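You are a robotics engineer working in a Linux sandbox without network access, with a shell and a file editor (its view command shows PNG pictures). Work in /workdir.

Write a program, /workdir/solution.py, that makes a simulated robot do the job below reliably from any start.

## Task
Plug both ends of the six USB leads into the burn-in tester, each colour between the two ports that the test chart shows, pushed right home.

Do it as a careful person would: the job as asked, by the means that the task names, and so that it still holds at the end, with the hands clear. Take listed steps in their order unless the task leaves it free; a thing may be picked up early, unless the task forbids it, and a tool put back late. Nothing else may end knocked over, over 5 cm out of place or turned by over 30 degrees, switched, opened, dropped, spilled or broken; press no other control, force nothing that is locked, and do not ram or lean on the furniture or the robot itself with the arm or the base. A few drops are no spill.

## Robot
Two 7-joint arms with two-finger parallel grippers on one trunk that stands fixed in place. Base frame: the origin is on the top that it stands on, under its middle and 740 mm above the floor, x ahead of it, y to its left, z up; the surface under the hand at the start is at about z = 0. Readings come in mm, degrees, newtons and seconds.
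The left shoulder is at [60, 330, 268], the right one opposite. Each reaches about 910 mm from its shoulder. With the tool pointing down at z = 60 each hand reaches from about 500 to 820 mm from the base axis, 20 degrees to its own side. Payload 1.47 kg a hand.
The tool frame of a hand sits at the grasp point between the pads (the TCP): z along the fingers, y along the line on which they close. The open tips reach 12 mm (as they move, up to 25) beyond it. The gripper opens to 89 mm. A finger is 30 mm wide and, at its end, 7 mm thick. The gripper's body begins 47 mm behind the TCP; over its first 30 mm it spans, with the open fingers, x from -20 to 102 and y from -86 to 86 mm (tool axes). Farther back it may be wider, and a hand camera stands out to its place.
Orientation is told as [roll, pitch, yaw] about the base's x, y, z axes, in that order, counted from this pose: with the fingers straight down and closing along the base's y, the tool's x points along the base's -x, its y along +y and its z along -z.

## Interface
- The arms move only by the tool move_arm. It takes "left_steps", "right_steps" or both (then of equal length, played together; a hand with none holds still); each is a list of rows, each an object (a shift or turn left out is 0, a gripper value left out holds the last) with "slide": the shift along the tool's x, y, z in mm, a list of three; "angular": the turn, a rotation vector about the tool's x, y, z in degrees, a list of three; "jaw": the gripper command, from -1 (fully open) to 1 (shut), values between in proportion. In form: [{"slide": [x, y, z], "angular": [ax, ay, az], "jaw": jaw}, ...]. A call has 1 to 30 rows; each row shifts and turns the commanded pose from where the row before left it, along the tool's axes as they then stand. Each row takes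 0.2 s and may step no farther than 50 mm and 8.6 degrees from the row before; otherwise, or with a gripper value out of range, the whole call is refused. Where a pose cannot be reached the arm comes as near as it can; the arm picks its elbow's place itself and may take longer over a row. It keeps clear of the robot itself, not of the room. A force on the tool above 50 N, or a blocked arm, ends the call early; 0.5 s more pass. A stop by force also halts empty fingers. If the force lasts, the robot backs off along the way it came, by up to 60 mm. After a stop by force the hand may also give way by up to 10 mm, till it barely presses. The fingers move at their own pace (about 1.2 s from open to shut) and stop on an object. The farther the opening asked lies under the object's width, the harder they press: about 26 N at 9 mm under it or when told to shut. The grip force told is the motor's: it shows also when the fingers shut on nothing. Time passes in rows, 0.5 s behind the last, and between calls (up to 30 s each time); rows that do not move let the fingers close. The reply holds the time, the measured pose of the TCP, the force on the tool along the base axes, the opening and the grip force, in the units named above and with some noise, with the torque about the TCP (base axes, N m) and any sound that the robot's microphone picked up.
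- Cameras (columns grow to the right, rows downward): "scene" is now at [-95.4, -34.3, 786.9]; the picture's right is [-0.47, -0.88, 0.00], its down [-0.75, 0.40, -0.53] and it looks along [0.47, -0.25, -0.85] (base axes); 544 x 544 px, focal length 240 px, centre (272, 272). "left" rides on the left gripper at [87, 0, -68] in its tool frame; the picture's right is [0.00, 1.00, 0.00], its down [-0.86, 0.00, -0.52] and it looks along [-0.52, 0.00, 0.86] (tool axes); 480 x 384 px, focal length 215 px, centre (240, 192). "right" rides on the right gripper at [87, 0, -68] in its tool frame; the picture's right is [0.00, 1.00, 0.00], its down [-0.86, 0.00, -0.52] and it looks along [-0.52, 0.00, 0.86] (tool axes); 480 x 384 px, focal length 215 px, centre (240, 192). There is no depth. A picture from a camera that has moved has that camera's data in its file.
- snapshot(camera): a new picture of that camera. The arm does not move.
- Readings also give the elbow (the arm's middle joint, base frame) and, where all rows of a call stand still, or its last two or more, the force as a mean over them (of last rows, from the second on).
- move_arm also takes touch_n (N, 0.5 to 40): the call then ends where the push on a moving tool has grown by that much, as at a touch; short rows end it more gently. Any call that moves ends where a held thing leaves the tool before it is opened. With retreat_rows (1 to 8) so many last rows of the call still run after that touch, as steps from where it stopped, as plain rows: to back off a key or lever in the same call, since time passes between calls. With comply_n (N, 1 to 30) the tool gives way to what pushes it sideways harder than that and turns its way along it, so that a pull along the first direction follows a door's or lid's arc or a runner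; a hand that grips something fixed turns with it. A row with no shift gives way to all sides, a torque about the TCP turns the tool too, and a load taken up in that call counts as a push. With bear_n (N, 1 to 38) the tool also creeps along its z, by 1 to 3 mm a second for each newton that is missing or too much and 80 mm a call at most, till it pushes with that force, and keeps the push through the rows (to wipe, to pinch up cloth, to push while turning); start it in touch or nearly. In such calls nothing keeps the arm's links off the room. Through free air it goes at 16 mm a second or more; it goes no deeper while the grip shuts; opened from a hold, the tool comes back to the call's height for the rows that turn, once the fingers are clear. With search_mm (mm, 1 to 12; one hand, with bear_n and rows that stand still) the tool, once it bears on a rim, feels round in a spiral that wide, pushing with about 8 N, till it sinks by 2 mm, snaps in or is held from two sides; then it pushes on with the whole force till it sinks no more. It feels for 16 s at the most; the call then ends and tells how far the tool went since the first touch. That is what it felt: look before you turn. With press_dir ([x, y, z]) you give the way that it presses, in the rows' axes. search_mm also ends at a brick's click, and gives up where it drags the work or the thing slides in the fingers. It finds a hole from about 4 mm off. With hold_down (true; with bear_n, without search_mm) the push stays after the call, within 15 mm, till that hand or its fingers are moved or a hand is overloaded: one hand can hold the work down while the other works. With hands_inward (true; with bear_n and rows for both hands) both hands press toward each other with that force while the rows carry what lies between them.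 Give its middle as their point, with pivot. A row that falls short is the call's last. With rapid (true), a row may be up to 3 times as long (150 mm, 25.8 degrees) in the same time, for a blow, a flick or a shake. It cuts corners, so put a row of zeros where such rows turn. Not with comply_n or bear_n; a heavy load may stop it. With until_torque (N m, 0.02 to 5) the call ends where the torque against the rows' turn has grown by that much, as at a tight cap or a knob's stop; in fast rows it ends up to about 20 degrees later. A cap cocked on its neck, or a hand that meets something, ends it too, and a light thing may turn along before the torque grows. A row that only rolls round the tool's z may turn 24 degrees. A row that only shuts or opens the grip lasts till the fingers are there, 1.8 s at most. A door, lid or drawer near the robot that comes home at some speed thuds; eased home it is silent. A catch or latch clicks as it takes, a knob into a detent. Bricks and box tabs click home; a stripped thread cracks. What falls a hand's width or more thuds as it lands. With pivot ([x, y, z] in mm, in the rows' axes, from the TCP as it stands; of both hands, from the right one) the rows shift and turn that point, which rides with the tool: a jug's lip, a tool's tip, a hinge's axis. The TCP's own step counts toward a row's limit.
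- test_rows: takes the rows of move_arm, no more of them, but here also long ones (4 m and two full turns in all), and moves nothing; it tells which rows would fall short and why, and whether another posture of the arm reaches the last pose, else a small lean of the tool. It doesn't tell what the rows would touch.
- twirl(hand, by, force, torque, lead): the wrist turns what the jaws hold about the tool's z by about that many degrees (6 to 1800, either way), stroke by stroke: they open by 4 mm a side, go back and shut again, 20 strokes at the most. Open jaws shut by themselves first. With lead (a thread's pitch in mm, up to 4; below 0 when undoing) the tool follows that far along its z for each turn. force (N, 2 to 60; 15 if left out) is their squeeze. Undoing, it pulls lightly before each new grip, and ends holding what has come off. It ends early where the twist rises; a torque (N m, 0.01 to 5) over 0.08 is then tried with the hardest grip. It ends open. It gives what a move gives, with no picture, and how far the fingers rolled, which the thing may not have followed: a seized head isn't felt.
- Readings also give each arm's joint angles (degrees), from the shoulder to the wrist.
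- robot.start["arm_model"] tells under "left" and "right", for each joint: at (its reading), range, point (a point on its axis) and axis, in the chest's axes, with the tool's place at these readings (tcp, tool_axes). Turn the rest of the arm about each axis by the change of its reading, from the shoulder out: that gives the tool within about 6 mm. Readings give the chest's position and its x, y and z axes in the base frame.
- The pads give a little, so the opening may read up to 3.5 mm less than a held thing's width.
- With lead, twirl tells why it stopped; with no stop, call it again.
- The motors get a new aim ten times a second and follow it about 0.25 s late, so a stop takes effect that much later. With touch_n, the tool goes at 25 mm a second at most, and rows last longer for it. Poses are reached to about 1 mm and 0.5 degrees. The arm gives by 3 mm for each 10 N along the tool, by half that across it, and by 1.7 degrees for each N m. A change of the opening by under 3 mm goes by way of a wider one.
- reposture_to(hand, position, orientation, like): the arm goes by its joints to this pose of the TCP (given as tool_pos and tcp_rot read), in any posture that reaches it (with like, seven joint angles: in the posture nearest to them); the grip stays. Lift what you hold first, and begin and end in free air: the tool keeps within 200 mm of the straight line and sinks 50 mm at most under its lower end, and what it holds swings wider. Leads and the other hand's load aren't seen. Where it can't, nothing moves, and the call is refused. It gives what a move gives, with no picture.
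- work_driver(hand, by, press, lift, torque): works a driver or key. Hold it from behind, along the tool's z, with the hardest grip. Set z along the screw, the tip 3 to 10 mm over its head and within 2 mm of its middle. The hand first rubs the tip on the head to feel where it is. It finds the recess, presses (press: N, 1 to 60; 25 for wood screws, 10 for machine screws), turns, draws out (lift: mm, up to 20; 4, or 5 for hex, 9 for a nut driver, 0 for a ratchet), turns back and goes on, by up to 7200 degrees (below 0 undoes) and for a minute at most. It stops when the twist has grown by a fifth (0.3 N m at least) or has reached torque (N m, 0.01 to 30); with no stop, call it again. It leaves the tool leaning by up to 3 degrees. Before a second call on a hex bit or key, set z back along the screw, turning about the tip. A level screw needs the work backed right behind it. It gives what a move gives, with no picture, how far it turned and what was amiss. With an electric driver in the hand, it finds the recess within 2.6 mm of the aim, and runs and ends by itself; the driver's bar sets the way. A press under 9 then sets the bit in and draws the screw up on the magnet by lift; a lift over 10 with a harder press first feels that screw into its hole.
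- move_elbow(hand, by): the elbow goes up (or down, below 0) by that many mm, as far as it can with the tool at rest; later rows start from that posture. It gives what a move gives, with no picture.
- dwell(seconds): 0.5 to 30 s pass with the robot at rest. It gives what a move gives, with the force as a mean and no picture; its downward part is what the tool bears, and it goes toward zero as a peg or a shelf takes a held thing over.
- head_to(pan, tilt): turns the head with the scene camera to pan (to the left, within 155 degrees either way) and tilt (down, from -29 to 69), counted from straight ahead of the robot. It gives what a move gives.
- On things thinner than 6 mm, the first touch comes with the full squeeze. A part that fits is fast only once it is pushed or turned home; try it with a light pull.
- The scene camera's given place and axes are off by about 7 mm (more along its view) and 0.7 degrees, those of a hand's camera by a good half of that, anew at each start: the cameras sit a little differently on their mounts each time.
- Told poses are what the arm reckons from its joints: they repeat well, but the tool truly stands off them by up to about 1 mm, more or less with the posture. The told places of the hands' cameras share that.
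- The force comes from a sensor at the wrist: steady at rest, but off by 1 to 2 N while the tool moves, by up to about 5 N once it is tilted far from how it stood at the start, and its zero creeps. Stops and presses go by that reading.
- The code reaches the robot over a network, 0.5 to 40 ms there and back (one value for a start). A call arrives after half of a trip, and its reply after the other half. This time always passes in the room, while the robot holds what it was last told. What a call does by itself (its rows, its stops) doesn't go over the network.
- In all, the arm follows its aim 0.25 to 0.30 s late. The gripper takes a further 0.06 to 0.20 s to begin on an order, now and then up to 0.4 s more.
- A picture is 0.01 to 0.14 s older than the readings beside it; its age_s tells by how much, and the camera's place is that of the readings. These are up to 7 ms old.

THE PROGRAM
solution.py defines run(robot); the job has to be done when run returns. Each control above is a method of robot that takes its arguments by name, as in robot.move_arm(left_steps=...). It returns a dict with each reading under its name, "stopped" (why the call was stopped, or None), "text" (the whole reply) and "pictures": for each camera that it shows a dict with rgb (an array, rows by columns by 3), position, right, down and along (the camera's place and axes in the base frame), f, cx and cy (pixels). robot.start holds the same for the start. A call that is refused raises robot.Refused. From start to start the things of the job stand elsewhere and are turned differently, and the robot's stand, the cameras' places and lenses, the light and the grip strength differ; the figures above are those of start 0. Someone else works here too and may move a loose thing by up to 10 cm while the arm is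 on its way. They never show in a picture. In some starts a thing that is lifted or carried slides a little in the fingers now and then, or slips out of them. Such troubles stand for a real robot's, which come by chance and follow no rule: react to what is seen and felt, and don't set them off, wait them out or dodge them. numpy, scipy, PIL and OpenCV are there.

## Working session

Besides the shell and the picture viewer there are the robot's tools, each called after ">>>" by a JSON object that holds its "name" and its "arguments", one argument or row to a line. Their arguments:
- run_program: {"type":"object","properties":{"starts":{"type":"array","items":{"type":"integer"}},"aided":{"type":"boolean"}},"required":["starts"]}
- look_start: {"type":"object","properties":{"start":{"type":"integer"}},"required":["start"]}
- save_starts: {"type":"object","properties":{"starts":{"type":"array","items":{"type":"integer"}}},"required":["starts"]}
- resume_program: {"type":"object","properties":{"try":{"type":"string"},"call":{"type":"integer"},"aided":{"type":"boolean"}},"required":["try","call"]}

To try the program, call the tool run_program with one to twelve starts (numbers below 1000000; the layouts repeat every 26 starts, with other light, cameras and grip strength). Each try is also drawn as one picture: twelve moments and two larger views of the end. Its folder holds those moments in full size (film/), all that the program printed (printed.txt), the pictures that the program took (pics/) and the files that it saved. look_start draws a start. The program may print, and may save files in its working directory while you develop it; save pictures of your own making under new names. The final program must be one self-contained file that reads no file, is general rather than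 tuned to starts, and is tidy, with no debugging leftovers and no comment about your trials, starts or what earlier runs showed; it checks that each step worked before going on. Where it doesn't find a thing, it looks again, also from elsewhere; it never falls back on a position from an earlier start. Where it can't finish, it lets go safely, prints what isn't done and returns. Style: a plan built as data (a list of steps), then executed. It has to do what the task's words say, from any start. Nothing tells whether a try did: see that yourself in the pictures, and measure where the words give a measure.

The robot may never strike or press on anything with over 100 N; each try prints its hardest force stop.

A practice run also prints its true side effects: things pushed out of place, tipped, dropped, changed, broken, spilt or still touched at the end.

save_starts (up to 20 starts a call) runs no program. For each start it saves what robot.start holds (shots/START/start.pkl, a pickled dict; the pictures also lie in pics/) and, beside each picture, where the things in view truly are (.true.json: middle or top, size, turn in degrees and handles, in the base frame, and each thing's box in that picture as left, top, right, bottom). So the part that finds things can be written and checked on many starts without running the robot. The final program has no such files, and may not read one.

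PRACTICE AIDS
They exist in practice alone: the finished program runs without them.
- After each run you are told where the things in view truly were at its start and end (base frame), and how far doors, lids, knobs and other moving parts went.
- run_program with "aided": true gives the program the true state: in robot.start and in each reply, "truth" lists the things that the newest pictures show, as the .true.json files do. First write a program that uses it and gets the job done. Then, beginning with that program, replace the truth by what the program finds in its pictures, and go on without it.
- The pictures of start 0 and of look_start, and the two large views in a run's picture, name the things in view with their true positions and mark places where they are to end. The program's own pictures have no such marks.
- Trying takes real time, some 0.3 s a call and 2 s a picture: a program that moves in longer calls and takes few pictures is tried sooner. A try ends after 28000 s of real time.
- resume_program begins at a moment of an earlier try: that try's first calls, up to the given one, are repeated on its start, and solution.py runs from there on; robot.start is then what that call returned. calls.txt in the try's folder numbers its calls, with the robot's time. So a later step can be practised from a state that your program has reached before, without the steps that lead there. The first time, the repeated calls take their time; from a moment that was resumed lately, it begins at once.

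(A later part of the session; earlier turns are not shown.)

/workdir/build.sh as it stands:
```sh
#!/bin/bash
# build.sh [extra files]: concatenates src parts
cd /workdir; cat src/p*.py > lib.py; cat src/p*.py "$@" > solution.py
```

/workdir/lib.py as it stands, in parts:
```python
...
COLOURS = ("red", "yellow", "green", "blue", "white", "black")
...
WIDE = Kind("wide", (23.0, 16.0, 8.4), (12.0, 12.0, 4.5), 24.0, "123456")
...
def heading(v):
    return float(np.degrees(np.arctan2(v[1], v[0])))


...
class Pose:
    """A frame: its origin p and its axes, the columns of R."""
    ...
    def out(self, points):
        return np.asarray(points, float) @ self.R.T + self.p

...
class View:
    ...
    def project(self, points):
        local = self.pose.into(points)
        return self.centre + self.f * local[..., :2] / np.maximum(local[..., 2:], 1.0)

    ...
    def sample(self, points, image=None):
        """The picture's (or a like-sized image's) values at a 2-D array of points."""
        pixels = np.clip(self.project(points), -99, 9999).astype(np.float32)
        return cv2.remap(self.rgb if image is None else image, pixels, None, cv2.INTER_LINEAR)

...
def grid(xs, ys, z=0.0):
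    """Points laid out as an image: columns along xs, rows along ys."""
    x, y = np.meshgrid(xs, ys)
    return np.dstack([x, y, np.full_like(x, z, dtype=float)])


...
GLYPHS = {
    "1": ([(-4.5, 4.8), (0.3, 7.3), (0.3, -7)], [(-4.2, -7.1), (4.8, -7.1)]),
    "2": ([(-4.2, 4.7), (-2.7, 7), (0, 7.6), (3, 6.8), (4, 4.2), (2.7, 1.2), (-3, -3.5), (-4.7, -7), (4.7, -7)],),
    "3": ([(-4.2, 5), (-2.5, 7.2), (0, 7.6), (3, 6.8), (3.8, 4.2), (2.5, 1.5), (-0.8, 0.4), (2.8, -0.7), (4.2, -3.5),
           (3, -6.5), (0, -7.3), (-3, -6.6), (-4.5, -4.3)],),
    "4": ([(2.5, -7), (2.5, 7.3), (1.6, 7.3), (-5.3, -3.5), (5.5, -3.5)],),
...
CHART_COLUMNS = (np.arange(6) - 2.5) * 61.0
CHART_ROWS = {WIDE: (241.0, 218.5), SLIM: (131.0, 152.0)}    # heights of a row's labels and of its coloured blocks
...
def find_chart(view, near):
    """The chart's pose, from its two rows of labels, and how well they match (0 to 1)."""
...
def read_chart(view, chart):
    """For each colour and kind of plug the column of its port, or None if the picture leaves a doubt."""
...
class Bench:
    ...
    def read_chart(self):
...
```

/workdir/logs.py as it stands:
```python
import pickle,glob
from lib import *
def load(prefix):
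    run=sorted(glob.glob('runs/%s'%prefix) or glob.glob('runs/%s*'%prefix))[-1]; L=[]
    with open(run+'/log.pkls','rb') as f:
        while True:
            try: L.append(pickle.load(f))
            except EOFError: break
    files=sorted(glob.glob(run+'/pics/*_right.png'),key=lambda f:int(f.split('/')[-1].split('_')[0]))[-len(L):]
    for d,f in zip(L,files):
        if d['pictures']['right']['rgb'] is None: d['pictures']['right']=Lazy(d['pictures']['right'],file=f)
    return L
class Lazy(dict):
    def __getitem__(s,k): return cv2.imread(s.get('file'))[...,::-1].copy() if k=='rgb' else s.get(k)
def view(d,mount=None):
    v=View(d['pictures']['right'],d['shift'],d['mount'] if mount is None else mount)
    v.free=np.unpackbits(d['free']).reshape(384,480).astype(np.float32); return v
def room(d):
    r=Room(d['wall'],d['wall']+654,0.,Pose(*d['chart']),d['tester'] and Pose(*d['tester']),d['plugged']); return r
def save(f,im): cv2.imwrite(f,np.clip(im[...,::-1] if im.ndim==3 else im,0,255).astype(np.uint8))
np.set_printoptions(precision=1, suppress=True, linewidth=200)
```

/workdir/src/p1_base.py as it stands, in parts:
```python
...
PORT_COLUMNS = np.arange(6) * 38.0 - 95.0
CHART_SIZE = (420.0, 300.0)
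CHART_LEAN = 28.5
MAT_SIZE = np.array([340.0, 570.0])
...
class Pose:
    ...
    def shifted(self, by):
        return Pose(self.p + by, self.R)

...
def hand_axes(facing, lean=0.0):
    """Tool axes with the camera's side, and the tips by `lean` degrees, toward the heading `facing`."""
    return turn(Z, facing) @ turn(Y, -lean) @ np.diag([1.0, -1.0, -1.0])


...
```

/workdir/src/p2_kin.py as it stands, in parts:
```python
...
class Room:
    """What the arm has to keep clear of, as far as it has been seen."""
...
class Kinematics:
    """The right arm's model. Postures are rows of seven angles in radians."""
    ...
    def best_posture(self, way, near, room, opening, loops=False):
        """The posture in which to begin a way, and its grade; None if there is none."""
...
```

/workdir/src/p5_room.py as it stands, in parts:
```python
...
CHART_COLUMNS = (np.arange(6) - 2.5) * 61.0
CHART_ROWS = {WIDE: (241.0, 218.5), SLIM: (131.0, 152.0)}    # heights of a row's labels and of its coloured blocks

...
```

>>> {"name": "run_program", "arguments": {
  "starts": [0,1,2,3,4,5,6,7,8,9,10,11],
  "aided": true
}}

```text
start 0: the program ran to its end; ended at 119 s after 98 calls; force stops 0; side effects: none; picture: runs/013_start0/film.png
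truly, at the start (base frame, mm): red usb lead middle [333.0, -276.0, 2.0]; red wide plug middle [476.0, -279.0, 4.0], turned -91.0 degrees; red slim plug middle [194.0, -273.0, 4.0], turned -91.0 degrees; yellow usb lead middle [441.0, -594.0, 2.0]; yellow wide plug middle [577.0, -555.0, 4.0], turned -74.0 degrees; yellow slim plug middle [307.0, -633.0, 4.0], turned -74.0 degrees; green usb lead middle [303.0, -37.0, 2.0]; green wide plug middle [431.0, -99.0, 4.0], turned -116.0 degrees; green slim plug middle [177.0, 23.0, 4.0], turned -116.0 degrees; blue usb lead middle [309.0, -528.0, 2.0]; blue wide plug middle [443.0, -478.0, 4.0], turned -70.0 degrees; white usb lead middle [319.0, -139.0, 2.0]; white wide plug middle [460.0, -161.0, 4.0], turned -99.0 degrees; white slim plug middle [182.0, -117.0, 4.0], turned -99.0 degrees; black usb lead middle [308.0, -385.0, 2.0]; black wide plug middle [443.0, -339.0, 5.0], turned -71.0 degrees
truly, at the end (base frame, mm): red usb lead middle [333.0, -276.0, 2.0]; red wide plug middle [476.0, -279.0, 4.0], turned -91.0 degrees; red slim plug middle [194.0, -273.0, 4.0], turned -91.0 degrees; yellow usb lead middle [441.0, -594.0, 2.0]; yellow wide plug middle [577.0, -555.0, 4.0], turned -74.0 degrees; green usb lead middle [303.0, -37.0, 2.0]; green wide plug middle [431.0, -99.0, 4.0], turned -116.0 degrees; green slim plug middle [177.0, 23.0, 4.0], turned -116.0 degrees; blue usb lead middle [309.0, -528.0, 2.0]; blue wide plug middle [443.0, -478.0, 4.0], turned -70.0 degrees; white usb lead middle [319.0, -139.0, 2.0]; white wide plug middle [460.0, -161.0, 4.0], turned -99.0 degrees; white slim plug middle [182.0, -117.0, 4.0], turned -99.0 degrees; black usb lead middle [308.0, -385.0, 2.0]; black wide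 plug middle [443.0, -339.0, 5.0], turned -71.0 degrees; black slim plug middle [176.0, -431.0, 4.0], turned -71.0 degrees
SURVEY 19 tester [ 343.9 -332.    50.2] -91.4 123456CAEBFD

start 1: the program ran to its end; ended at 126 s after 109 calls; force stops 0; side effects: none; picture: runs/013_start1/film.png
truly, at the start (base frame, mm): red usb lead middle [319.0, -153.0, 2.0]; red wide plug middle [460.0, -132.0, 4.0], turned -81.0 degrees; red slim plug middle [182.0, -174.0, 4.0], turned -81.0 degrees; yellow usb lead middle [454.0, -509.0, 2.0]; yellow wide plug middle [594.0, -532.0, 4.0], turned -100.0 degrees; yellow slim plug middle [315.0, -492.0, 4.0], turned -94.0 degrees; green usb lead middle [286.0, -76.0, 2.0]; green wide plug middle [424.0, -41.0, 4.0], turned -76.0 degrees; green slim plug middle [151.0, -109.0, 4.0], turned -76.0 degrees; blue usb lead middle [445.0, -587.0, 2.0]; blue wide plug middle [587.0, -574.0, 4.0], turned -84.0 degrees; blue slim plug middle [306.0, -601.0, 4.0], turned -84.0 degrees; white usb lead middle [396.0, -109.0, 2.0]; white wide plug middle [539.0, -106.0, 4.0], turned -89.0 degrees; white slim plug middle [257.0, -112.0, 4.0], turned -89.0 degrees; black usb lead middle [376.0, -458.0, 2.0]
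truly, at the end (base frame, mm): red usb lead middle [319.0, -153.0, 2.0]; red wide plug middle [460.0, -132.0, 4.0], turned -81.0 degrees; red slim plug middle [182.0, -174.0, 4.0], turned -81.0 degrees; yellow slim plug middle [315.0, -492.0, 4.0], turned -94.0 degrees; green usb lead middle [286.0, -76.0, 2.0]; green wide plug middle [424.0, -41.0, 4.0], turned -76.0 degrees; green slim plug middle [151.0, -109.0, 4.0], turned -76.0 degrees; white usb lead middle [396.0, -109.0, 2.0]; white wide plug middle [539.0, -106.0, 4.0], turned -89.0 degrees; white slim plug middle [257.0, -112.0, 4.0], turned -89.0 degrees; black usb lead middle [376.0, -458.0, 2.0]; black slim plug middle [242.0, -497.0, 4.0], turned -72.0 degrees; burn-in tester middle [352.0, -297.0, 25.0], turned -58.0 degrees; heat guard middle [375.0, 49.0, 24.0], turned -90.0 degrees; plug-in lamp holder middle [445.0, 49.0, 39.0], turned -90.0 degrees; lamp parts block middle [445.0, 49.0, 14.0], turned -90.0 degrees
SURVEY 21 tester [ 352.5 -297.4   48.7] -58.0 123456CAEBFD

start 2: the program ran to its end; ended at 125 s after 106 calls; force stops 0; side effects: none; picture: runs/013_start2/film.png
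truly, at the start (base frame, mm): red usb lead middle [384.0, -17.0, 2.0]; red wide plug middle [526.0, -16.0, 4.0], turned -89.0 degrees; yellow usb lead middle [302.0, -399.0, 2.0]; yellow wide plug middle [441.0, -421.0, 4.0], turned -95.0 degrees; green usb lead middle [389.0, 91.0, 2.0]; green wide plug middle [531.0, 98.0, 4.0], turned -87.0 degrees; green slim plug middle [250.0, 83.0, 4.0], turned -87.0 degrees; blue usb lead middle [377.0, -440.0, 2.0]; blue wide plug middle [519.0, -437.0, 4.0], turned -89.0 degrees; white usb lead middle [285.0, -40.0, 4.0]; white wide plug middle [406.0, 31.0, 4.0], turned -55.0 degrees; white slim plug middle [152.0, -79.0, 4.0], turned -82.0 degrees; black usb lead middle [358.0, -391.0, 4.0]; black wide plug middle [499.0, -374.0, 4.0], turned -84.0 degrees; small round bulb middle [515.0, 149.0, 44.0], turned -90.0 degrees; plug-in lamp holder middle [445.0, 149.0, 39.0], turned -90.0 degrees
truly, at the end (base frame, mm): red usb lead middle [384.0, -17.0, 2.0]; red wide plug middle [526.0, -16.0, 4.0], turned -89.0 degrees; red slim plug middle [244.0, -18.0, 4.0], turned -89.0 degrees; yellow wide plug middle [441.0, -421.0, 4.0], turned -95.0 degrees; green usb lead middle [389.0, 91.0, 2.0]; green wide plug middle [531.0, 98.0, 4.0], turned -87.0 degrees; green slim plug middle [250.0, 83.0, 4.0], turned -87.0 degrees; blue wide plug middle [519.0, -437.0, 4.0], turned -89.0 degrees; white usb lead middle [285.0, -40.0, 4.0]; white wide plug middle [406.0, 31.0, 4.0], turned -55.0 degrees; white slim plug middle [152.0, -79.0, 4.0], turned -82.0 degrees; black usb lead middle [358.0, -391.0, 4.0]; black wide plug middle [499.0, -374.0, 4.0], turned -84.0 degrees; plug-in lamp holder middle [445.0, 149.0, 39.0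], turned -90.0 degrees; small round bulb middle [515.0, 149.0, 44.0], turned -90.0 degrees; lamp parts block middle [445.0, 149.0, 14.0], turned -90.0 degrees
SURVEY 27 tester [ 414.1 -199.    49. ] -104.7 123456CAEBFD

start 3: the program ran to its end; ended at 149 s after 123 calls; force stops 0; side effects: none; picture: runs/013_start3/film.png
truly, at the start (base frame, mm): red usb lead middle [374.0, -229.0, 2.0]; red wide plug middle [509.0, -271.0, 5.0], turned -105.0 degrees; red slim plug middle [241.0, -194.0, 4.0], turned -98.0 degrees; yellow usb lead middle [330.0, -510.0, 2.0]; yellow wide plug middle [457.0, -574.0, 4.0], turned -117.0 degrees; yellow slim plug middle [206.0, -447.0, 4.0], turned -117.0 degrees; green usb lead middle [263.0, -88.0, 2.0]; green wide plug middle [405.0, -100.0, 4.0], turned -95.0 degrees; green slim plug middle [124.0, -76.0, 4.0], turned -95.0 degrees; blue usb lead middle [511.0, -613.0, 2.0]; blue wide plug middle [653.0, -605.0, 4.0], turned -87.0 degrees; blue slim plug middle [371.0, -620.0, 4.0], turned -87.0 degrees; white usb lead middle [301.0, -225.0, 4.0]; white wide plug middle [443.0, -216.0, 4.0], turned -85.0 degrees; white slim plug middle [162.0, -231.0, 4.0], turned -88.0 degrees; black usb lead middle [388.0, -490.0, 3.0]
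truly, at the end (base frame, mm): red usb lead middle [374.0, -229.0, 2.0]; red wide plug middle [509.0, -271.0, 5.0], turned -105.0 degrees; red slim plug middle [241.0, -194.0, 4.0], turned -98.0 degrees; yellow usb lead middle [330.0, -510.0, 2.0]; yellow slim plug middle [206.0, -447.0, 4.0], turned -117.0 degrees; green usb lead middle [263.0, -88.0, 2.0]; green wide plug middle [405.0, -100.0, 4.0], turned -95.0 degrees; green slim plug middle [124.0, -76.0, 4.0], turned -95.0 degrees; white usb lead middle [301.0, -225.0, 4.0]; white wide plug middle [443.0, -216.0, 4.0], turned -85.0 degrees; white slim plug middle [162.0, -231.0, 4.0], turned -88.0 degrees; burn-in tester middle [402.0, -368.0, 26.0], turned -91.0 degrees; heat guard middle [375.0, -1.0, 24.0], turned -90.0 degrees; yoke thumb nut middle [280.0, -1.0, 8.0], turned -90.0 degrees; plug-in lamp holder middle [445.0, -1.0, 39.0], turned -90.0 degrees; lamp parts block middle [445.0, -1.0, 14.0], turned -90.0 degrees
SURVEY 30 tester [ 402.3 -368.4   50.1] -91.5 123456CAEBFD
no view blue wide plug [653.0, -605.0, 4.0]

start 4: the program ran to its end; ended at 150 s after 121 calls; force stops 0; side effects: none; picture: runs/013_start4/film.png
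truly, at the start (base frame, mm): red usb lead middle [269.0, -394.0, 2.0]; red wide plug middle [408.0, -364.0, 4.0], turned -78.0 degrees; red slim plug middle [133.0, -424.0, 4.0], turned -78.0 degrees; yellow usb lead middle [227.0, -697.0, 3.0]; yellow wide plug middle [369.0, -682.0, 4.0], turned -86.0 degrees; yellow slim plug middle [89.0, -717.0, 4.0], turned -82.0 degrees; green usb lead middle [220.0, -172.0, 2.0]; green wide plug middle [363.0, -174.0, 4.0], turned -91.0 degrees; green slim plug middle [81.0, -171.0, 4.0], turned -91.0 degrees; blue usb lead middle [189.0, -693.0, 2.0]; blue wide plug middle [320.0, -746.0, 4.0], turned -108.0 degrees; blue slim plug middle [59.0, -647.0, 4.0], turned -100.0 degrees; white usb lead middle [178.0, -242.0, 2.0]; white wide plug middle [320.0, -235.0, 4.0], turned -87.0 degrees; white slim plug middle [38.0, -250.0, 4.0], turned -87.0 degrees; black usb lead middle [284.0, -563.0, 2.0]
truly, at the end (base frame, mm): red usb lead middle [269.0, -394.0, 2.0]; red wide plug middle [408.0, -364.0, 4.0], turned -78.0 degrees; yellow wide plug middle [369.0, -682.0, 4.0], turned -86.0 degrees; green usb lead middle [220.0, -172.0, 2.0]; green wide plug middle [363.0, -174.0, 4.0], turned -91.0 degrees; green slim plug middle [81.0, -171.0, 4.0], turned -91.0 degrees; blue slim plug middle [59.0, -647.0, 4.0], turned -100.0 degrees; white usb lead middle [178.0, -242.0, 2.0]; white wide plug middle [320.0, -235.0, 4.0], turned -87.0 degrees; white slim plug middle [38.0, -250.0, 4.0], turned -87.0 degrees; black wide plug middle [426.0, -569.0, 4.0], turned -93.0 degrees; burn-in tester middle [246.0, -448.0, 26.0], turned -90.0 degrees; heat guard middle [275.0, -101.0, 24.0], turned -90.0 degrees; plug-in lamp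 holder middle [345.0, -101.0, 39.0], turned -90.0 degrees; lamp parts block middle [345.0, -101.0, 14.0], turned -90.0 degrees; small round bulb middle [415.0, -101.0, 44.0], turned -90.0 degrees
SURVEY 33 tester [ 246.4 -448.6   51.5] -89.6 123456CAEBFD
  REPOSTURE off [ 36. -69.   5. 141.  22.  38.  -1.] [ 119.  -50.  -10.  114.  113.  -72. -108.]
  REPOSTURE off [ 95. -43.   4. 125.  96. -38. -73.] [  9. -52.  11. 125. -92. -43. 134.]

start 5: the program ran to its end; ended at 134 s after 118 calls; force stops 0; side effects: none; picture: runs/013_start5/film.png
truly, at the start (base frame, mm): red usb lead middle [388.0, -238.0, 2.0]; red wide plug middle [527.0, -266.0, 4.0], turned -101.0 degrees; red slim plug middle [251.0, -210.0, 4.0], turned -102.0 degrees; yellow usb lead middle [273.0, -535.0, 2.0]; yellow wide plug middle [413.0, -543.0, 4.0], turned -85.0 degrees; green usb lead middle [297.0, -108.0, 2.0]; green wide plug middle [439.0, -102.0, 4.0], turned -88.0 degrees; green slim plug middle [158.0, -114.0, 4.0], turned -88.0 degrees; blue usb lead middle [398.0, -608.0, 2.0]; blue wide plug middle [540.0, -604.0, 4.0], turned -88.0 degrees; blue slim plug middle [258.0, -612.0, 4.0], turned -88.0 degrees; white usb lead middle [286.0, -173.0, 2.0]; white wide plug middle [425.0, -139.0, 4.0], turned -76.0 degrees; white slim plug middle [151.0, -206.0, 4.0], turned -76.0 degrees; black usb lead middle [359.0, -521.0, 3.0]; black wide plug middle [499.0, -497.0, 4.0], turned -81.0 degrees
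truly, at the end (base frame, mm): red usb lead middle [388.0, -238.0, 2.0]; red wide plug middle [527.0, -266.0, 4.0], turned -101.0 degrees; red slim plug middle [251.0, -210.0, 4.0], turned -102.0 degrees; yellow wide plug middle [413.0, -543.0, 4.0], turned -85.0 degrees; green usb lead middle [297.0, -108.0, 2.0]; green wide plug middle [439.0, -102.0, 4.0], turned -88.0 degrees; green slim plug middle [158.0, -114.0, 4.0], turned -88.0 degrees; blue usb lead middle [398.0, -608.0, 2.0]; white usb lead middle [286.0, -173.0, 2.0]; white wide plug middle [425.0, -139.0, 4.0], turned -76.0 degrees; white slim plug middle [151.0, -206.0, 4.0], turned -76.0 degrees; black usb lead middle [359.0, -521.0, 3.0]; black wide plug middle [499.0, -497.0, 4.0], turned -81.0 degrees; burn-in tester middle [397.0, -334.0, 26.0], turned -74.0 degrees; heat guard middle [375.0, -1.0, 24.0], turned -90.0 degrees; plug-in lamp holder middle [445.0, -1.0, 39.0], turned -90.0 degrees
SURVEY 30 tester [ 396.3 -333.7   49.7] -74.3 123456CAEBFD

start 6: the program crashed; ended at 20 s after 9 calls; force stops 0; side effects: none; picture: runs/013_start6/film.png
truly, at the start (base frame, mm): red usb lead middle [308.0, -240.0, 2.0]; red wide plug middle [450.0, -248.0, 4.0], turned -93.0 degrees; red slim plug middle [168.0, -234.0, 4.0], turned -93.0 degrees; yellow usb lead middle [265.0, -567.0, 2.0]; yellow wide plug middle [407.0, -579.0, 4.0], turned -95.0 degrees; yellow slim plug middle [126.0, -556.0, 4.0], turned -95.0 degrees; green usb lead middle [209.0, -134.0, 2.0]; green wide plug middle [350.0, -153.0, 4.0], turned -98.0 degrees; green slim plug middle [71.0, -115.0, 4.0], turned -98.0 degrees; blue usb lead middle [233.0, -689.0, 2.0]; blue wide plug middle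 [375.0, -675.0, 4.0], turned -84.0 degrees; blue slim plug middle [94.0, -703.0, 4.0], turned -84.0 degrees; white usb lead middle [398.0, -180.0, 2.0]; white wide plug middle [540.0, -171.0, 4.0], turned -86.0 degrees; white slim plug middle [259.0, -189.0, 4.0], turned -87.0 degrees; black usb lead middle [296.0, -524.0, 2.0]
truly, at the end (base frame, mm): red usb lead middle [308.0, -240.0, 2.0]; red wide plug middle [450.0, -248.0, 4.0], turned -93.0 degrees; red slim plug middle [168.0, -234.0, 4.0], turned -93.0 degrees; yellow usb lead middle [265.0, -567.0, 2.0]; yellow wide plug middle [407.0, -579.0, 4.0], turned -95.0 degrees; green usb lead middle [209.0, -134.0, 2.0]; green wide plug middle [350.0, -153.0, 4.0], turned -98.0 degrees; green slim plug middle [71.0, -115.0, 4.0], turned -98.0 degrees; blue usb lead middle [233.0, -689.0, 2.0]; blue wide plug middle [375.0, -675.0, 4.0], turned -84.0 degrees; white usb lead middle [398.0, -180.0, 2.0]; white wide plug middle [540.0, -171.0, 4.0], turned -86.0 degrees; white slim plug middle [259.0, -189.0, 4.0], turned -87.0 degrees; black usb lead middle [296.0, -524.0, 2.0]; black wide plug middle [438.0, -525.0, 4.0], turned -90.0 degrees; test chart middle [611.0, -411.0, 133.0], turned -91.0 degrees
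Traceback (most recent call last):
  File "solution.py", line 811, in run
    TAG[0]=f.__name__; f()
                       ~^^
  File "solution.py", line 741, in read_chart
    raise Trouble("the chart cannot be read")
<run_path>.Trouble: the chart cannot be read

start 7: the program ran to its end; ended at 120 s after 102 calls; force stops 0; side effects: none; picture: runs/013_start7/film.png
truly, at the start (base frame, mm): red usb lead middle [326.0, -18.0, 2.0]; red wide plug middle [467.0, -5.0, 4.0], turned -88.0 degrees; red slim plug middle [186.0, -27.0, 4.0], turned -88.0 degrees; yellow usb lead middle [337.0, -379.0, 4.0]; yellow wide plug middle [476.0, -407.0, 4.0], turned -100.0 degrees; yellow slim plug middle [200.0, -364.0, 4.0], turned -90.0 degrees; green usb lead middle [256.0, 25.0, 2.0]; green wide plug middle [392.0, 65.0, 4.0], turned -73.0 degrees; green slim plug middle [122.0, -16.0, 4.0], turned -73.0 degrees; blue usb lead middle [449.0, -468.0, 2.0]; blue wide plug middle [591.0, -463.0, 4.0], turned -88.0 degrees; blue slim plug middle [310.0, -472.0, 4.0], turned -88.0 degrees; white usb lead middle [369.0, -24.0, 3.0]; white wide plug middle [506.0, -57.0, 4.0], turned -97.0 degrees; white slim plug middle [237.0, 19.0, 6.0], turned -109.0 degrees; black usb lead middle [391.0, -381.0, 2.0]
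truly, at the end (base frame, mm): red usb lead middle [326.0, -18.0, 2.0]; red wide plug middle [467.0, -5.0, 4.0], turned -88.0 degrees; red slim plug middle [186.0, -27.0, 4.0], turned -88.0 degrees; yellow usb lead middle [337.0, -379.0, 4.0]; yellow wide plug middle [476.0, -407.0, 4.0], turned -100.0 degrees; green usb lead middle [256.0, 25.0, 2.0]; green wide plug middle [392.0, 65.0, 4.0], turned -73.0 degrees; green slim plug middle [122.0, -16.0, 4.0], turned -73.0 degrees; blue usb lead middle [449.0, -468.0, 2.0]; blue wide plug middle [591.0, -463.0, 4.0], turned -88.0 degrees; white usb lead middle [369.0, -24.0, 3.0]; white wide plug middle [506.0, -57.0, 4.0], turned -97.0 degrees; white slim plug middle [237.0, 19.0, 6.0], turned -109.0 degrees; black usb lead middle [391.0, -381.0, 2.0]; black wide plug middle [529.0, -346.0, 4.0], turned -79.0 degrees; burn-in tester middle [393.0, -216.0, 25.0], turned -101.0 degrees
SURVEY 27 tester [ 394.7 -215.5   49.3] -99.5 123456CAEBFD

start 8: the program crashed; ended at 71 s after 60 calls; force stops 0; side effects: none; picture: runs/013_start8/film.png
truly, at the start (base frame, mm): red usb lead middle [236.0, -124.0, 2.0]; red wide plug middle [379.0, -128.0, 4.0], turned -92.0 degrees; red slim plug middle [97.0, -119.0, 4.0], turned -92.0 degrees; yellow usb lead middle [231.0, -557.0, 3.0]; yellow wide plug middle [370.0, -529.0, 5.0], turned -74.0 degrees; green usb lead middle [287.0, -29.0, 2.0]; green wide plug middle [430.0, -30.0, 4.0], turned -91.0 degrees; green slim plug middle [148.0, -27.0, 4.0], turned -91.0 degrees; blue usb lead middle [378.0, -549.0, 2.0]; blue wide plug middle [520.0, -556.0, 4.0], turned -91.0 degrees; white usb lead middle [381.0, -72.0, 2.0]; white wide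 plug middle [522.0, -51.0, 4.0], turned -82.0 degrees; white slim plug middle [243.0, -92.0, 4.0], turned -82.0 degrees; black usb lead middle [241.0, -385.0, 2.0]; black wide plug middle [382.0, -365.0, 5.0], turned -82.0 degrees; test chart middle [567.0, -306.0, 133.0], turned -88.0 degrees
truly, at the end (base frame, mm): red usb lead middle [236.0, -124.0, 2.0]; red wide plug middle [379.0, -128.0, 4.0], turned -92.0 degrees; red slim plug middle [97.0, -119.0, 4.0], turned -92.0 degrees; yellow usb lead middle [231.0, -557.0, 3.0]; yellow wide plug middle [370.0, -529.0, 5.0], turned -74.0 degrees; yellow slim plug middle [93.0, -575.0, 4.0], turned -82.0 degrees; green usb lead middle [287.0, -29.0, 2.0]; green wide plug middle [430.0, -30.0, 4.0], turned -91.0 degrees; green slim plug middle [148.0, -27.0, 4.0], turned -91.0 degrees; blue usb lead middle [378.0, -549.0, 2.0]; blue wide plug middle [520.0, -556.0, 4.0], turned -91.0 degrees; blue slim plug middle [240.0, -529.0, 4.0], turned -98.0 degrees; white usb lead middle [381.0, -72.0, 2.0]; white wide plug middle [522.0, -51.0, 4.0], turned -82.0 degrees; white slim plug middle [243.0, -92.0, 4.0], turned -82.0 degrees; black usb lead middle [241.0, -385.0, 2.0]
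SURVEY 34 tester [ 265.9 -314.    49.7] -87.1 123456CAEBFD
Traceback (most recent call last):
  File "solution.py", line 470, in take_posture
    stopped = self._note(self.robot.reposture_to(hand="right", position=pose.p.tolist(),
                         ~~~~~~~~~~~~~~~~~~~~~~~^^^^^^^^^^^^^^^^^^^^^^^^^^^^^^^^^^^^^^^^
  File "solution.py", line 780, in g
    d=f(**k); s.note(d); s.last=d; s.n=s.__dict__.get('n',0)+1
Refused: it found no way there; nothing moved

During handling of the above exception, another exception occurred:

Traceback (most recent call last):
  File "solution.py", line 820, in run
    try: b.photograph([sight(np.array(t['centre']),d,0,s,a) for a in A] for d in (160,200) for s in (-5,-25,-45) for A in ((-65,65),(-110,0),(0,110),(-130,-50)))
         ~~~~~~~~~~~~^^^^^^^^^^^^^^^^^^^^^^^^^^^^^^^^^^^^^^^^^^^^^^^^^^^^^^^^^^^^^^^^^^^^^^^^^^^^^^^^^^^^^^^^^^^^^^^^^^^^^^^^^^^^^^^^^^^^^^^^^^^^^^^^^^^^^^^^^^^^
  File "solution.py", line 720, in photograph
    self.arm.go(poses[0], then=poses[1:])
    ~~~~~~~~~~~^^^^^^^^^^^^^^^^^^^^^^^^^^
  File "solution.py", line 487, in go
    self.take_posture(found[0])
    ~~~~~~~~~~~~~~~~~^^^^^^^^^^
  File "solution.py", line 473, in take_posture
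    raise Trouble(f"the arm cannot change its posture ({refusal})")
<run_path>.Trouble: the arm cannot change its posture (it found no way there; nothing moved)

start 9: the program crashed; ended at 69 s after 55 calls; force stops 0; side effects: none; picture: runs/013_start9/film.png
truly, at the start (base frame, mm): red usb lead middle [302.0, -106.0, 2.0]; red wide plug middle [442.0, -80.0, 4.0], turned -80.0 degrees; red slim plug middle [165.0, -131.0, 4.0], turned -80.0 degrees; yellow usb lead middle [278.0, -405.0, 4.0]; yellow wide plug middle [408.0, -347.0, 4.0], turned -69.0 degrees; green usb lead middle [294.0, 66.0, 2.0]; green wide plug middle [431.0, 103.0, 4.0], turned -75.0 degrees; green slim plug middle [159.0, 29.0, 4.0], turned -75.0 degrees; blue usb lead middle [311.0, -402.0, 2.0]; blue wide plug middle [451.0, -424.0, 4.0], turned -93.0 degrees; white usb lead middle [463.0, 17.0, 2.0]; white wide plug middle [604.0, 37.0, 4.0], turned -82.0 degrees; white slim plug middle [325.0, -3.0, 4.0], turned -82.0 degrees; black usb lead middle [307.0, -289.0, 2.0]; black wide plug middle [443.0, -248.0, 4.0], turned -73.0 degrees; black slim plug middle [174.0, -329.0, 4.0], turned -74.0 degrees
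truly, at the end (base frame, mm): red usb lead middle [302.0, -106.0, 2.0]; red wide plug middle [442.0, -80.0, 4.0], turned -80.0 degrees; red slim plug middle [165.0, -131.0, 4.0], turned -80.0 degrees; yellow usb lead middle [278.0, -405.0, 4.0]; yellow wide plug middle [408.0, -347.0, 4.0], turned -69.0 degrees; green usb lead middle [294.0, 66.0, 2.0]; green wide plug middle [431.0, 103.0, 4.0], turned -75.0 degrees; green slim plug middle [159.0, 29.0, 4.0], turned -75.0 degrees; blue usb lead middle [311.0, -402.0, 2.0]; blue wide plug middle [451.0, -424.0, 4.0], turned -93.0 degrees; white usb lead middle [463.0, 17.0, 2.0]; white wide plug middle [604.0, 37.0, 4.0], turned -82.0 degrees; white slim plug middle [325.0, -3.0, 4.0], turned -82.0 degrees; black usb lead middle [307.0, -289.0, 2.0]; black wide plug middle [443.0, -248.0, 4.0], turned -73.0 degrees; black slim plug middle [174.0, -329.0, 4.0], turned -74.0 degrees
SURVEY 38 tester [ 284.5 -163.1   50.4] -92.9 123456CAEBFD
Traceback (most recent call last):
  File "solution.py", line 470, in take_posture
    stopped = self._note(self.robot.reposture_to(hand="right", position=pose.p.tolist(),
                         ~~~~~~~~~~~~~~~~~~~~~~~^^^^^^^^^^^^^^^^^^^^^^^^^^^^^^^^^^^^^^^^
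  File "solution.py", line 780, in g
    d=f(**k); s.note(d); s.last=d; s.n=s.__dict__.get('n',0)+1
Refused: it found no way there; nothing moved

During handling of the above exception, another exception occurred:

Traceback (most recent call last):
  File "solution.py", line 820, in run
    try: b.photograph([sight(np.array(t['centre']),d,0,s,a) for a in A] for d in (160,200) for s in (-5,-25,-45) for A in ((-65,65),(-110,0),(0,110),(-130,-50)))
         ~~~~~~~~~~~~^^^^^^^^^^^^^^^^^^^^^^^^^^^^^^^^^^^^^^^^^^^^^^^^^^^^^^^^^^^^^^^^^^^^^^^^^^^^^^^^^^^^^^^^^^^^^^^^^^^^^^^^^^^^^^^^^^^^^^^^^^^^^^^^^^^^^^^^^^^^
  File "solution.py", line 720, in photograph
    self.arm.go(poses[0], then=poses[1:])
    ~~~~~~~~~~~^^^^^^^^^^^^^^^^^^^^^^^^^^
  File "solution.py", line 487, in go
    self.take_posture(found[0])
    ~~~~~~~~~~~~~~~~~^^^^^^^^^^
  File "solution.py", line 473, in take_posture
    raise Trouble(f"the arm cannot change its posture ({refusal})")
<run_path>.Trouble: the arm cannot change its posture (it found no way there; nothing moved)

start 10: the program crashed; ended at 77 s after 61 calls; force stops 0; side effects: none; picture: runs/013_start10/film.png
truly, at the start (base frame, mm): red usb lead middle [326.0, -16.0, 2.0]; red wide plug middle [468.0, -19.0, 4.0], turned -88.0 degrees; red slim plug middle [189.0, 4.0, 4.0], turned -101.0 degrees; yellow usb lead middle [300.0, -389.0, 2.0]; yellow wide plug middle [442.0, -397.0, 4.0], turned -94.0 degrees; green usb lead middle [350.0, 65.0, 2.0]; green wide plug middle [492.0, 79.0, 4.0], turned -84.0 degrees; green slim plug middle [211.0, 51.0, 4.0], turned -84.0 degrees; blue usb lead middle [382.0, -434.0, 2.0]; blue wide plug middle [525.0, -435.0, 4.0], turned -90.0 degrees; white usb lead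 middle [393.0, -6.0, 3.0]; white wide plug middle [535.0, 1.0, 4.0], turned -90.0 degrees; white slim plug middle [258.0, -35.0, 4.0], turned -71.0 degrees; black usb lead middle [443.0, -379.0, 2.0]; black wide plug middle [584.0, -394.0, 4.0], turned -96.0 degrees; black slim plug middle [304.0, -365.0, 4.0], turned -96.0 degrees
truly, at the end (base frame, mm): red usb lead middle [326.0, -16.0, 2.0]; red wide plug middle [468.0, -19.0, 4.0], turned -88.0 degrees; red slim plug middle [189.0, 4.0, 4.0], turned -101.0 degrees; yellow usb lead middle [300.0, -389.0, 2.0]; yellow wide plug middle [442.0, -397.0, 4.0], turned -94.0 degrees; green usb lead middle [350.0, 65.0, 2.0]; green wide plug middle [492.0, 79.0, 4.0], turned -84.0 degrees; green slim plug middle [211.0, 51.0, 4.0], turned -84.0 degrees; blue usb lead middle [382.0, -434.0, 2.0]; blue slim plug middle [243.0, -433.0, 4.0], turned -90.0 degrees; white usb lead middle [393.0, -6.0, 3.0]; white wide plug middle [535.0, 1.0, 4.0], turned -90.0 degrees; white slim plug middle [258.0, -35.0, 4.0], turned -71.0 degrees; black usb lead middle [443.0, -379.0, 2.0]; black wide plug middle [584.0, -394.0, 4.0], turned -96.0 degrees; black slim plug middle [304.0, -365.0, 4.0], turned -96.0 degrees
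SURVEY 33 tester [ 341.8 -187.4   49. ] -57.0 123456CAEBFD
Traceback (most recent call last):
  File "solution.py", line 470, in take_posture
    stopped = self._note(self.robot.reposture_to(hand="right", position=pose.p.tolist(),
                         ~~~~~~~~~~~~~~~~~~~~~~~^^^^^^^^^^^^^^^^^^^^^^^^^^^^^^^^^^^^^^^^
  File "solution.py", line 780, in g
    d=f(**k); s.note(d); s.last=d; s.n=s.__dict__.get('n',0)+1
Refused: it found no way there; nothing moved

During handling of the above exception, another exception occurred:

Traceback (most recent call last):
  File "solution.py", line 820, in run
    try: b.photograph([sight(np.array(t['centre']),d,0,s,a) for a in A] for d in (160,200) for s in (-5,-25,-45) for A in ((-65,65),(-110,0),(0,110),(-130,-50)))
         ~~~~~~~~~~~~^^^^^^^^^^^^^^^^^^^^^^^^^^^^^^^^^^^^^^^^^^^^^^^^^^^^^^^^^^^^^^^^^^^^^^^^^^^^^^^^^^^^^^^^^^^^^^^^^^^^^^^^^^^^^^^^^^^^^^^^^^^^^^^^^^^^^^^^^^^^
  File "solution.py", line 720, in photograph
    self.arm.go(poses[0], then=poses[1:])
    ~~~~~~~~~~~^^^^^^^^^^^^^^^^^^^^^^^^^^
  File "solution.py", line 487, in go
    self.take_posture(found[0])
    ~~~~~~~~~~~~~~~~~^^^^^^^^^^
  File "solution.py", line 473, in take_posture
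    raise Trouble(f"the arm cannot change its posture ({refusal})")
<run_path>.Trouble: the arm cannot change its posture (it found no way there; nothing moved)

start 11: the program ran to its end; ended at 127 s after 104 calls; force stops 0; side effects: none; picture: runs/013_start11/film.png
truly, at the start (base frame, mm): red usb lead middle [384.0, -83.0, 2.0]; red wide plug middle [527.0, -83.0, 4.0], turned -90.0 degrees; red slim plug middle [245.0, -83.0, 4.0], turned -89.0 degrees; yellow usb lead middle [437.0, -478.0, 2.0]; yellow wide plug middle [580.0, -478.0, 4.0], turned -90.0 degrees; yellow slim plug middle [298.0, -478.0, 4.0], turned -90.0 degrees; green usb lead middle [399.0, 33.0, 2.0]; green wide plug middle [541.0, 34.0, 4.0], turned -90.0 degrees; green slim plug middle [259.0, 33.0, 4.0], turned -90.0 degrees; blue usb lead middle [342.0, -505.0, 2.0]; blue wide plug middle [485.0, -509.0, 4.0], turned -92.0 degrees; white usb lead middle [263.0, -113.0, 4.0]; white wide plug middle [359.0, -18.0, 4.0], turned -30.0 degrees; white slim plug middle [133.0, -150.0, 4.0], turned -90.0 degrees; black usb lead middle [389.0, -421.0, 2.0]; black wide plug middle [531.0, -405.0, 4.0], turned -84.0 degrees
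truly, at the end (base frame, mm): red usb lead middle [384.0, -83.0, 2.0]; red wide plug middle [527.0, -83.0, 4.0], turned -90.0 degrees; red slim plug middle [245.0, -83.0, 4.0], turned -89.0 degrees; yellow usb lead middle [437.0, -478.0, 2.0]; yellow wide plug middle [580.0, -478.0, 4.0], turned -90.0 degrees; yellow slim plug middle [298.0, -478.0, 4.0], turned -90.0 degrees; green usb lead middle [399.0, 33.0, 2.0]; green wide plug middle [541.0, 34.0, 4.0], turned -90.0 degrees; green slim plug middle [259.0, 33.0, 4.0], turned -90.0 degrees; blue usb lead middle [342.0, -505.0, 2.0]; blue wide plug middle [485.0, -509.0, 4.0], turned -92.0 degrees; white usb lead middle [263.0, -113.0, 4.0]; white wide plug middle [359.0, -18.0, 4.0], turned -30.0 degrees; white slim plug middle [133.0, -150.0, 4.0], turned -90.0 degrees; black usb lead middle [389.0, -421.0, 2.0]; black wide plug middle [531.0, -405.0, 4.0], turned -84.0 degrees
SURVEY 31 tester [ 401.5 -240.2   48.7] -112.8 123456CAEBFD
```

```bash
cd /workdir && cat > trc.py <<'EOF'
import sys,re,glob
for l in open(sorted(glob.glob('runs/%s'%sys.argv[1]))[-1]+'/trace.txt'):
    l=re.sub(r"\.\d\b","",l) if len(sys.argv)<3 else l
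    l=l.replace("'right_steps'","n").replace("'position': ","").replace("'orientation': ","").replace(", ",",").replace("move_arm","mv").replace("'","")
    print(l.rstrip()[:230])
EOF
python3 trc.py 013_start4 | grep -B1 repost | sed 's/->.* q/q/; s/F \[.*//' | tail -22; for s in 8 9 10; do echo $s; python3 trc.py 013_start$s | tail -3| sed 's/F \[.*//'; tail -1 runs/013_start$s/calls.txt; done; python3 - <<'EOF'
from logs import *
for s in range(12):
    L=load('013_start%d'%s); v=view(L[0]); chart,sc=find_chart(v,Pose(*L[0]['chart']).p+10*X)
    lh,h=CHART_ROWS[WIDE]; patch = grid(np.arange(-5, 5.1), np.arange(-1.5, 1.6))
    print(s,round(sc,2),bool(read_chart(v,chart)),[np.round(v.sample(chart.out(patch+(u,h,0))).mean((0,1))/v.sample(chart.out(patch+(u+24,lh,0))).mean((0,1)),1).tolist() for u in CHART_COLUMNS] if 0 else '')
EOF
```

```text
74 93 white slim plug reposture_to {[43,-120,102],[0,-30,180],like: [78,4,-23,149,-144,-50,-153]} q [78,5,-22,150,-145,-50,-153] 
--
77 95 white slim plug mv {n: 4} q [71,-6,-26,162,-156,-48,-155] 
79 97 green slim plug reposture_to {[138,-35,128],[1,-35,101],like: [59,-12,-22,163,-113,-30,-124]} q [58,-12,-21,163,-113,-31,-125] 
80 99 green slim plug reposture_to {[315,-27,172],[29,-31,8],like: [48,-19,-19,164,-71,-12,-93]} q [50,-19,-20,164,-73,-12,-92] 
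81 101 green slim plug reposture_to {[412,-138,179],[35,3,-66],like: [37,-25,-15,165,-29,4,-62]} q [37,-26,-16,165,-31,5,-60] 
82 102 green slim plug reposture_to {[414,-114,395],[34,42,-101],like: [36,-47,-5,153,-4,21,-30]} q [37,-47,-6,153,-4,21,-31] 
83 105 green slim plug reposture_to {[265,-97,591],[-40,65,-173],like: [36,-68,4,140,22,37,-1]} q [119,-50,-10,114,113,-72,-108] 
84 111 green slim plug reposture_to {[208,9,651],[-100,65,140],like: [94,-43,4,124,96,-37,-73]} q [9,-52,11,125,-92,-43,134] 
85 115 green slim plug reposture_to {[147,130,536],[-72,58,-175],like: [69,-36,17,135,79,-2,-38]} q [69,-36,18,136,79,-3,-38] 
86 116 green slim plug reposture_to {[133,124,283],[-39,17,-152],like: [45,-29,31,145,62,31,-3]} q [45,-29,31,146,63,32,-4] 
87 118 green slim plug reposture_to {[86,-61,102],[-0,-30,180],like: [20,-22,44,156,46,66,31]} q [20,-23,44,157,46,67,31] 
--
90 121 green slim plug mv {n: 5} q [22,-46,30,172,40,80,22] 
92 122 blue wide plug reposture_to {[302,-283,111],[-19,-5,-176],like: [-1,-29,-2,164,22,54,-20]} q [-2,-29,-2,164,22,54,-20] 
93 124 blue wide plug reposture_to {[260,-616,83],[0,10,180],like: [-25,-12,-34,157,3,27,-62]} q [-26,-12,-34,157,4,28,-63] 
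--
108 137 red wide plug mv {n: 5} q [-10,-22,-13,169,-3,24,-20] 
110 139 white wide plug reposture_to {[437,-368,121],[-7,26,-179],like: [5,-17,-10,163,39,10,-44]} q [6,-18,-11,164,38,10,-44] 
111 141 white wide plug reposture_to {[461,-318,133],[-7,34,177],like: [20,-13,-7,158,80,-3,-68]} q [22,-13,-8,158,81,-4,-68] 
112 142 white wide plug reposture_to {[404,-257,109],[-3,28,176],like: [36,-8,-4,153,122,-16,-92]} q [37,-9,-5,154,121,-17,-91] 
113 144 white wide plug reposture_to {[260,-170,83],[-0,10,180],like: [51,-3,-1,147,164,-30,-117]} q [57,-4,-6,148,164,-31,-116] 
8
55 68 blue slim plug mv {n: 7} -> [210,-419,98] [-0,-10,-179] q [-18,-47,-10,175,-13,62,-17] 
57 69 blue slim plug mv {n: 5} -> [210,-529,98] [-0,-9,-180] q [-27,-28,-22,164,-22,52,-31] 
59 71 black slim plug reposture_to {[164,-450,111],[-2,-19,177],like: [-3,-50,-36,169,-32,78,-7]} -> [164,-450,110] [-2,-19,177] q [-4,-50,-36,169,-32,78,-8] 
59 71.0 s reposture_to
9
49 65 over mv {n: 3} -> [183,-318,242] [0,0,-179] q [-4,-81,5,163,5,98,-3] 
51 67 over mv {n: 5} -> [300,-318,233] [0,15,-179] q [-5,-67,6,166,7,66,-3] 
53 68 over mv {n: 6} -> [471,-318,233] [0,15,-179] q [-8,-22,10,142,5,44,-2] 
54 68.9 s snapshot
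10
58 73 yellow slim plug reposture_to {[540,-208,178],[19,38,-136],like: [57,-1,-55,139,-95,-6,63]} -> [540,-208,177] [19,37,-136] q [59,-2,-57,139,-95,-6,62] 
59 75 yellow slim plug reposture_to {[502,-303,163],[19,26,-160],like: [36,-14,-33,149,-60,21,40]} -> [501,-303,163] [19,26,-160] q [34,-14,-31,150,-60,21,40] 
60 76 yellow slim plug reposture_to {[350,-353,124],[14,-0,-175],like: [15,-26,-11,160,-26,49,18]} -> [350,-353,124] [15,-0,-175] q [15,-26,-10,160,-26,49,19] 
60 76.7 s reposture_to
0 0.52 True 
1 0.6 True 
2 0.62 True 
3 0.55 True 
4 0.51 True 
5 0.79 True 
6 0.42 True 
7 0.58 True 
8 0.7 True 
9 0.74 True 
10 0.47 True 
11 0.5 True 
```

```bash
cd /workdir && cat > t_room.py <<'EOF'
from logs import *
from scipy.optimize import minimize
ims=[]
for s in (0,4,6,8,10):
    L=load('013_start%d'%s); v=view(L[0],L[-1]['mount']); chart,sc=find_chart(v,Pose(*L[0]['chart']).p+10*X)
    t=[t for d in L for t in d['truth'] if t['name']=='test chart']
    print(s,sc,chart.p,heading(chart.R[:,0]),t and (t[0]['centre'],t[0]['yaw']))
    im=v.sample(chart.out(grid(np.arange(-220,220,1.),np.arange(310,-10,-1.)))).astype(np.uint8)
    for kind,(height,bh) in CHART_ROWS.items():
        for u,label in zip(CHART_COLUMNS,kind.labels):
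            cv2.polylines(im,[np.int32((np.array(st)*1.22+(u,height))*(16,-16)+(220*16,310*16)) for st in GLYPHS[label]],False,(255,0,255),1,cv2.LINE_AA,4)
            cv2.circle(im,(int(u+220),int(310-bh)),1,(255,0,255))
    cv2.rectangle(im,(10,8),(430,310),(255,0,255))
    ims.append(im)
save('tmp/a.png',np.hstack(ims[:4]))
EOF
python3 t_room.py
```

```text
0 0.72367262840271 [ 571.  -284.6    0. ] -91.0 ([663.0, -288.0, 133.0], -91.0)
4 0.7279589176177979 [ 470.2 -465.2    0. ] -89.99999999999999 ([563.0, -466.0, 133.0], -90.0)
6 0.4202193319797516 [ 521.9 -411.1    0. ] -91.0 ([611.0, -411.0, 133.0], -91.0)
8 0.7207074761390686 [ 474.6 -308.6    0. ] -89.00000000000001 []
10 0.6868881583213806 [ 576.8 -128.4    0. ] -89.00000000000001 ([669.0, -128.0, 133.0], -89.0)
```

View /workdir/tmp/a.png

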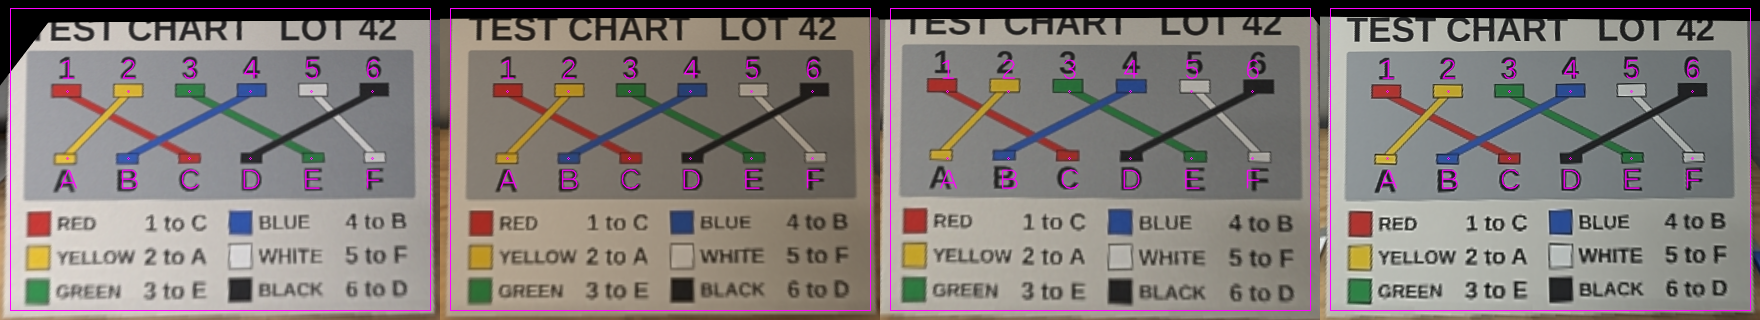

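```bash
cd /workdir && sed -i 's/CHART_LEAN = 28.5/CHART_LEAN = 30.0/; s/CHART_SIZE = (420.0, 300.0)/CHART_SIZE = (420.0, 305.0)/' src/p1_base.py && sed -i 's/WIDE: (241.0, 218.5), SLIM: (131.0, 152.0)/WIDE: (244.0, 221.5), SLIM: (134.0, 155.0)/' src/p5_room.py && ./build.sh && python3 t_room.py && cat > t_feas.py <<'EOF'
from logs import *
import time
K=Kinematics(pickle.load(open('shots/20/start.pkl','rb')))
for facing,tilts in ((180,(-5,-15,-25,-35)),(0,(0,15,30,45))):
  for t in tilts:
    print('facing',facing,'lean',t,end=': ')
    for y in (-100,-200,-270,-330,-390,-460,-540):
        R=Room(min(y-250,-495),y+300,0.); lo=None
        for x in range(400,150,-15):
            A=hand_axes(facing,t); P=Pose(np.array([x,y,42])-A@(5,0,44),A)
            f=K.best_posture([P.shifted(40*Z),P],np.radians([0,-30,0,140,0,60,0]),R,14)
            if f is None: f=K.best_posture([P.shifted(40*Z),P],np.radians([40,-70,-60,170,-70,70,-150]),R,14)
            if f is None: break
            lo=x;q=f[0]
        print(y,lo,end=' | ')
        if y==-330: qq=np.degrees(q).round()
    print(qq)
EOF
time python3 t_feas.py
```

```text
0 0.768145740032196 [ 565.  -284.6    0. ] -91.0 ([663.0, -288.0, 133.0], -91.0)
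4 0.7611086368560791 [ 464.2 -465.2    0. ] -89.99999999999999 ([563.0, -466.0, 133.0], -90.0)
6 0.4180959463119507 [ 517.7 -409.1    0. ] -92.0 ([611.0, -411.0, 133.0], -91.0)
8 0.7710273265838623 [ 468.6 -308.6    0. ] -89.00000000000001 []
10 0.7473539710044861 [ 570.8 -130.4    0. ] -89.00000000000001 ([669.0, -128.0, 133.0], -89.0)
facing 180 lean -5: -100 160 | -200 205 | -270 250 | -330 235 | -390 220 | -460 160 | -540 160 | [ 41. -29. -28. 159. 159. -45.  31.]
facing 180 lean -15: -100 160 | -200 160 | -270 250 | -330 265 | -390 235 | -460 160 | -540 160 | [ -23.  -32.   13.  162. -163.  -36.  -24.]
facing 180 lean -25: -100 175 | -200 190 | -270 295 | -330 310 | -390 295 | -460 160 | -540 160 | [ 17. -33.  -6. 164. 161. -25.  26.]
facing 180 lean -35: -100 220 | -200 325 | -270 370 | -330 370 | -390 355 | -460 160 | -540 160 | [  -9.  -28.   -7.  165. -147.  -11.  -47.]
facing 0 lean 0: -100 160 | -200 235 | -270 280 | -330 205 | -390 190 | -460 160 | -540 160 | [ 102.   53. -134.  166. -140.  -64.  113.]
facing 0 lean 15: -100 160 | -200 190 | -270 310 | -330 265 | -390 250 | -460 160 | -540 160 | [  32.  -36.  -17.  164.  157.  -38. -146.]
facing 0 lean 30: -100 220 | -200 310 | -270 340 | -330 355 | -390 340 | -460 175 | -540 160 | [  13.  -28.   -2.  163.  157.  -17. -148.]
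facing 0 lean 45: -100 175 | -200 385 | -270 None | -330 None | -390 400 | -460 340 | -540 160 | [163.  49. -87. 170. 118.   5. -37.]
real	0m12.535s
user	0m12.362s
sys	0m0.071s
```

```bash
cd /workdir
cat > t_crop.py <<'EOF'
from logs import *
rows=[]
Ls={s:load('013_start%d'%s) for s in (0,1,2,3,4,5,7,11)}
for c in COLOURS:
  for k in ('wide','slim'):
    ims=[]
    for s,L in Ls.items():
        T={t['name']:t for d in L for t in d['truth']}; n=f'{c} {k} plug'
        for d in L:
            if d['tag'].startswith(n):
                v=view(d); p=v.project(T[n]['centre'])
                ims.append(cv2.resize(cv2.getRectSubPix(v.rgb,(60,64),tuple(p)),None,fx=2,fy=2,interpolation=cv2.INTER_CUBIC))
    ims+=[ims[0]*0]*(16-len(ims)); rows.append(np.hstack(ims))
save('tmp/a.png',np.vstack(rows))
EOF
python3 t_crop.py
```

```text
(no output)
```

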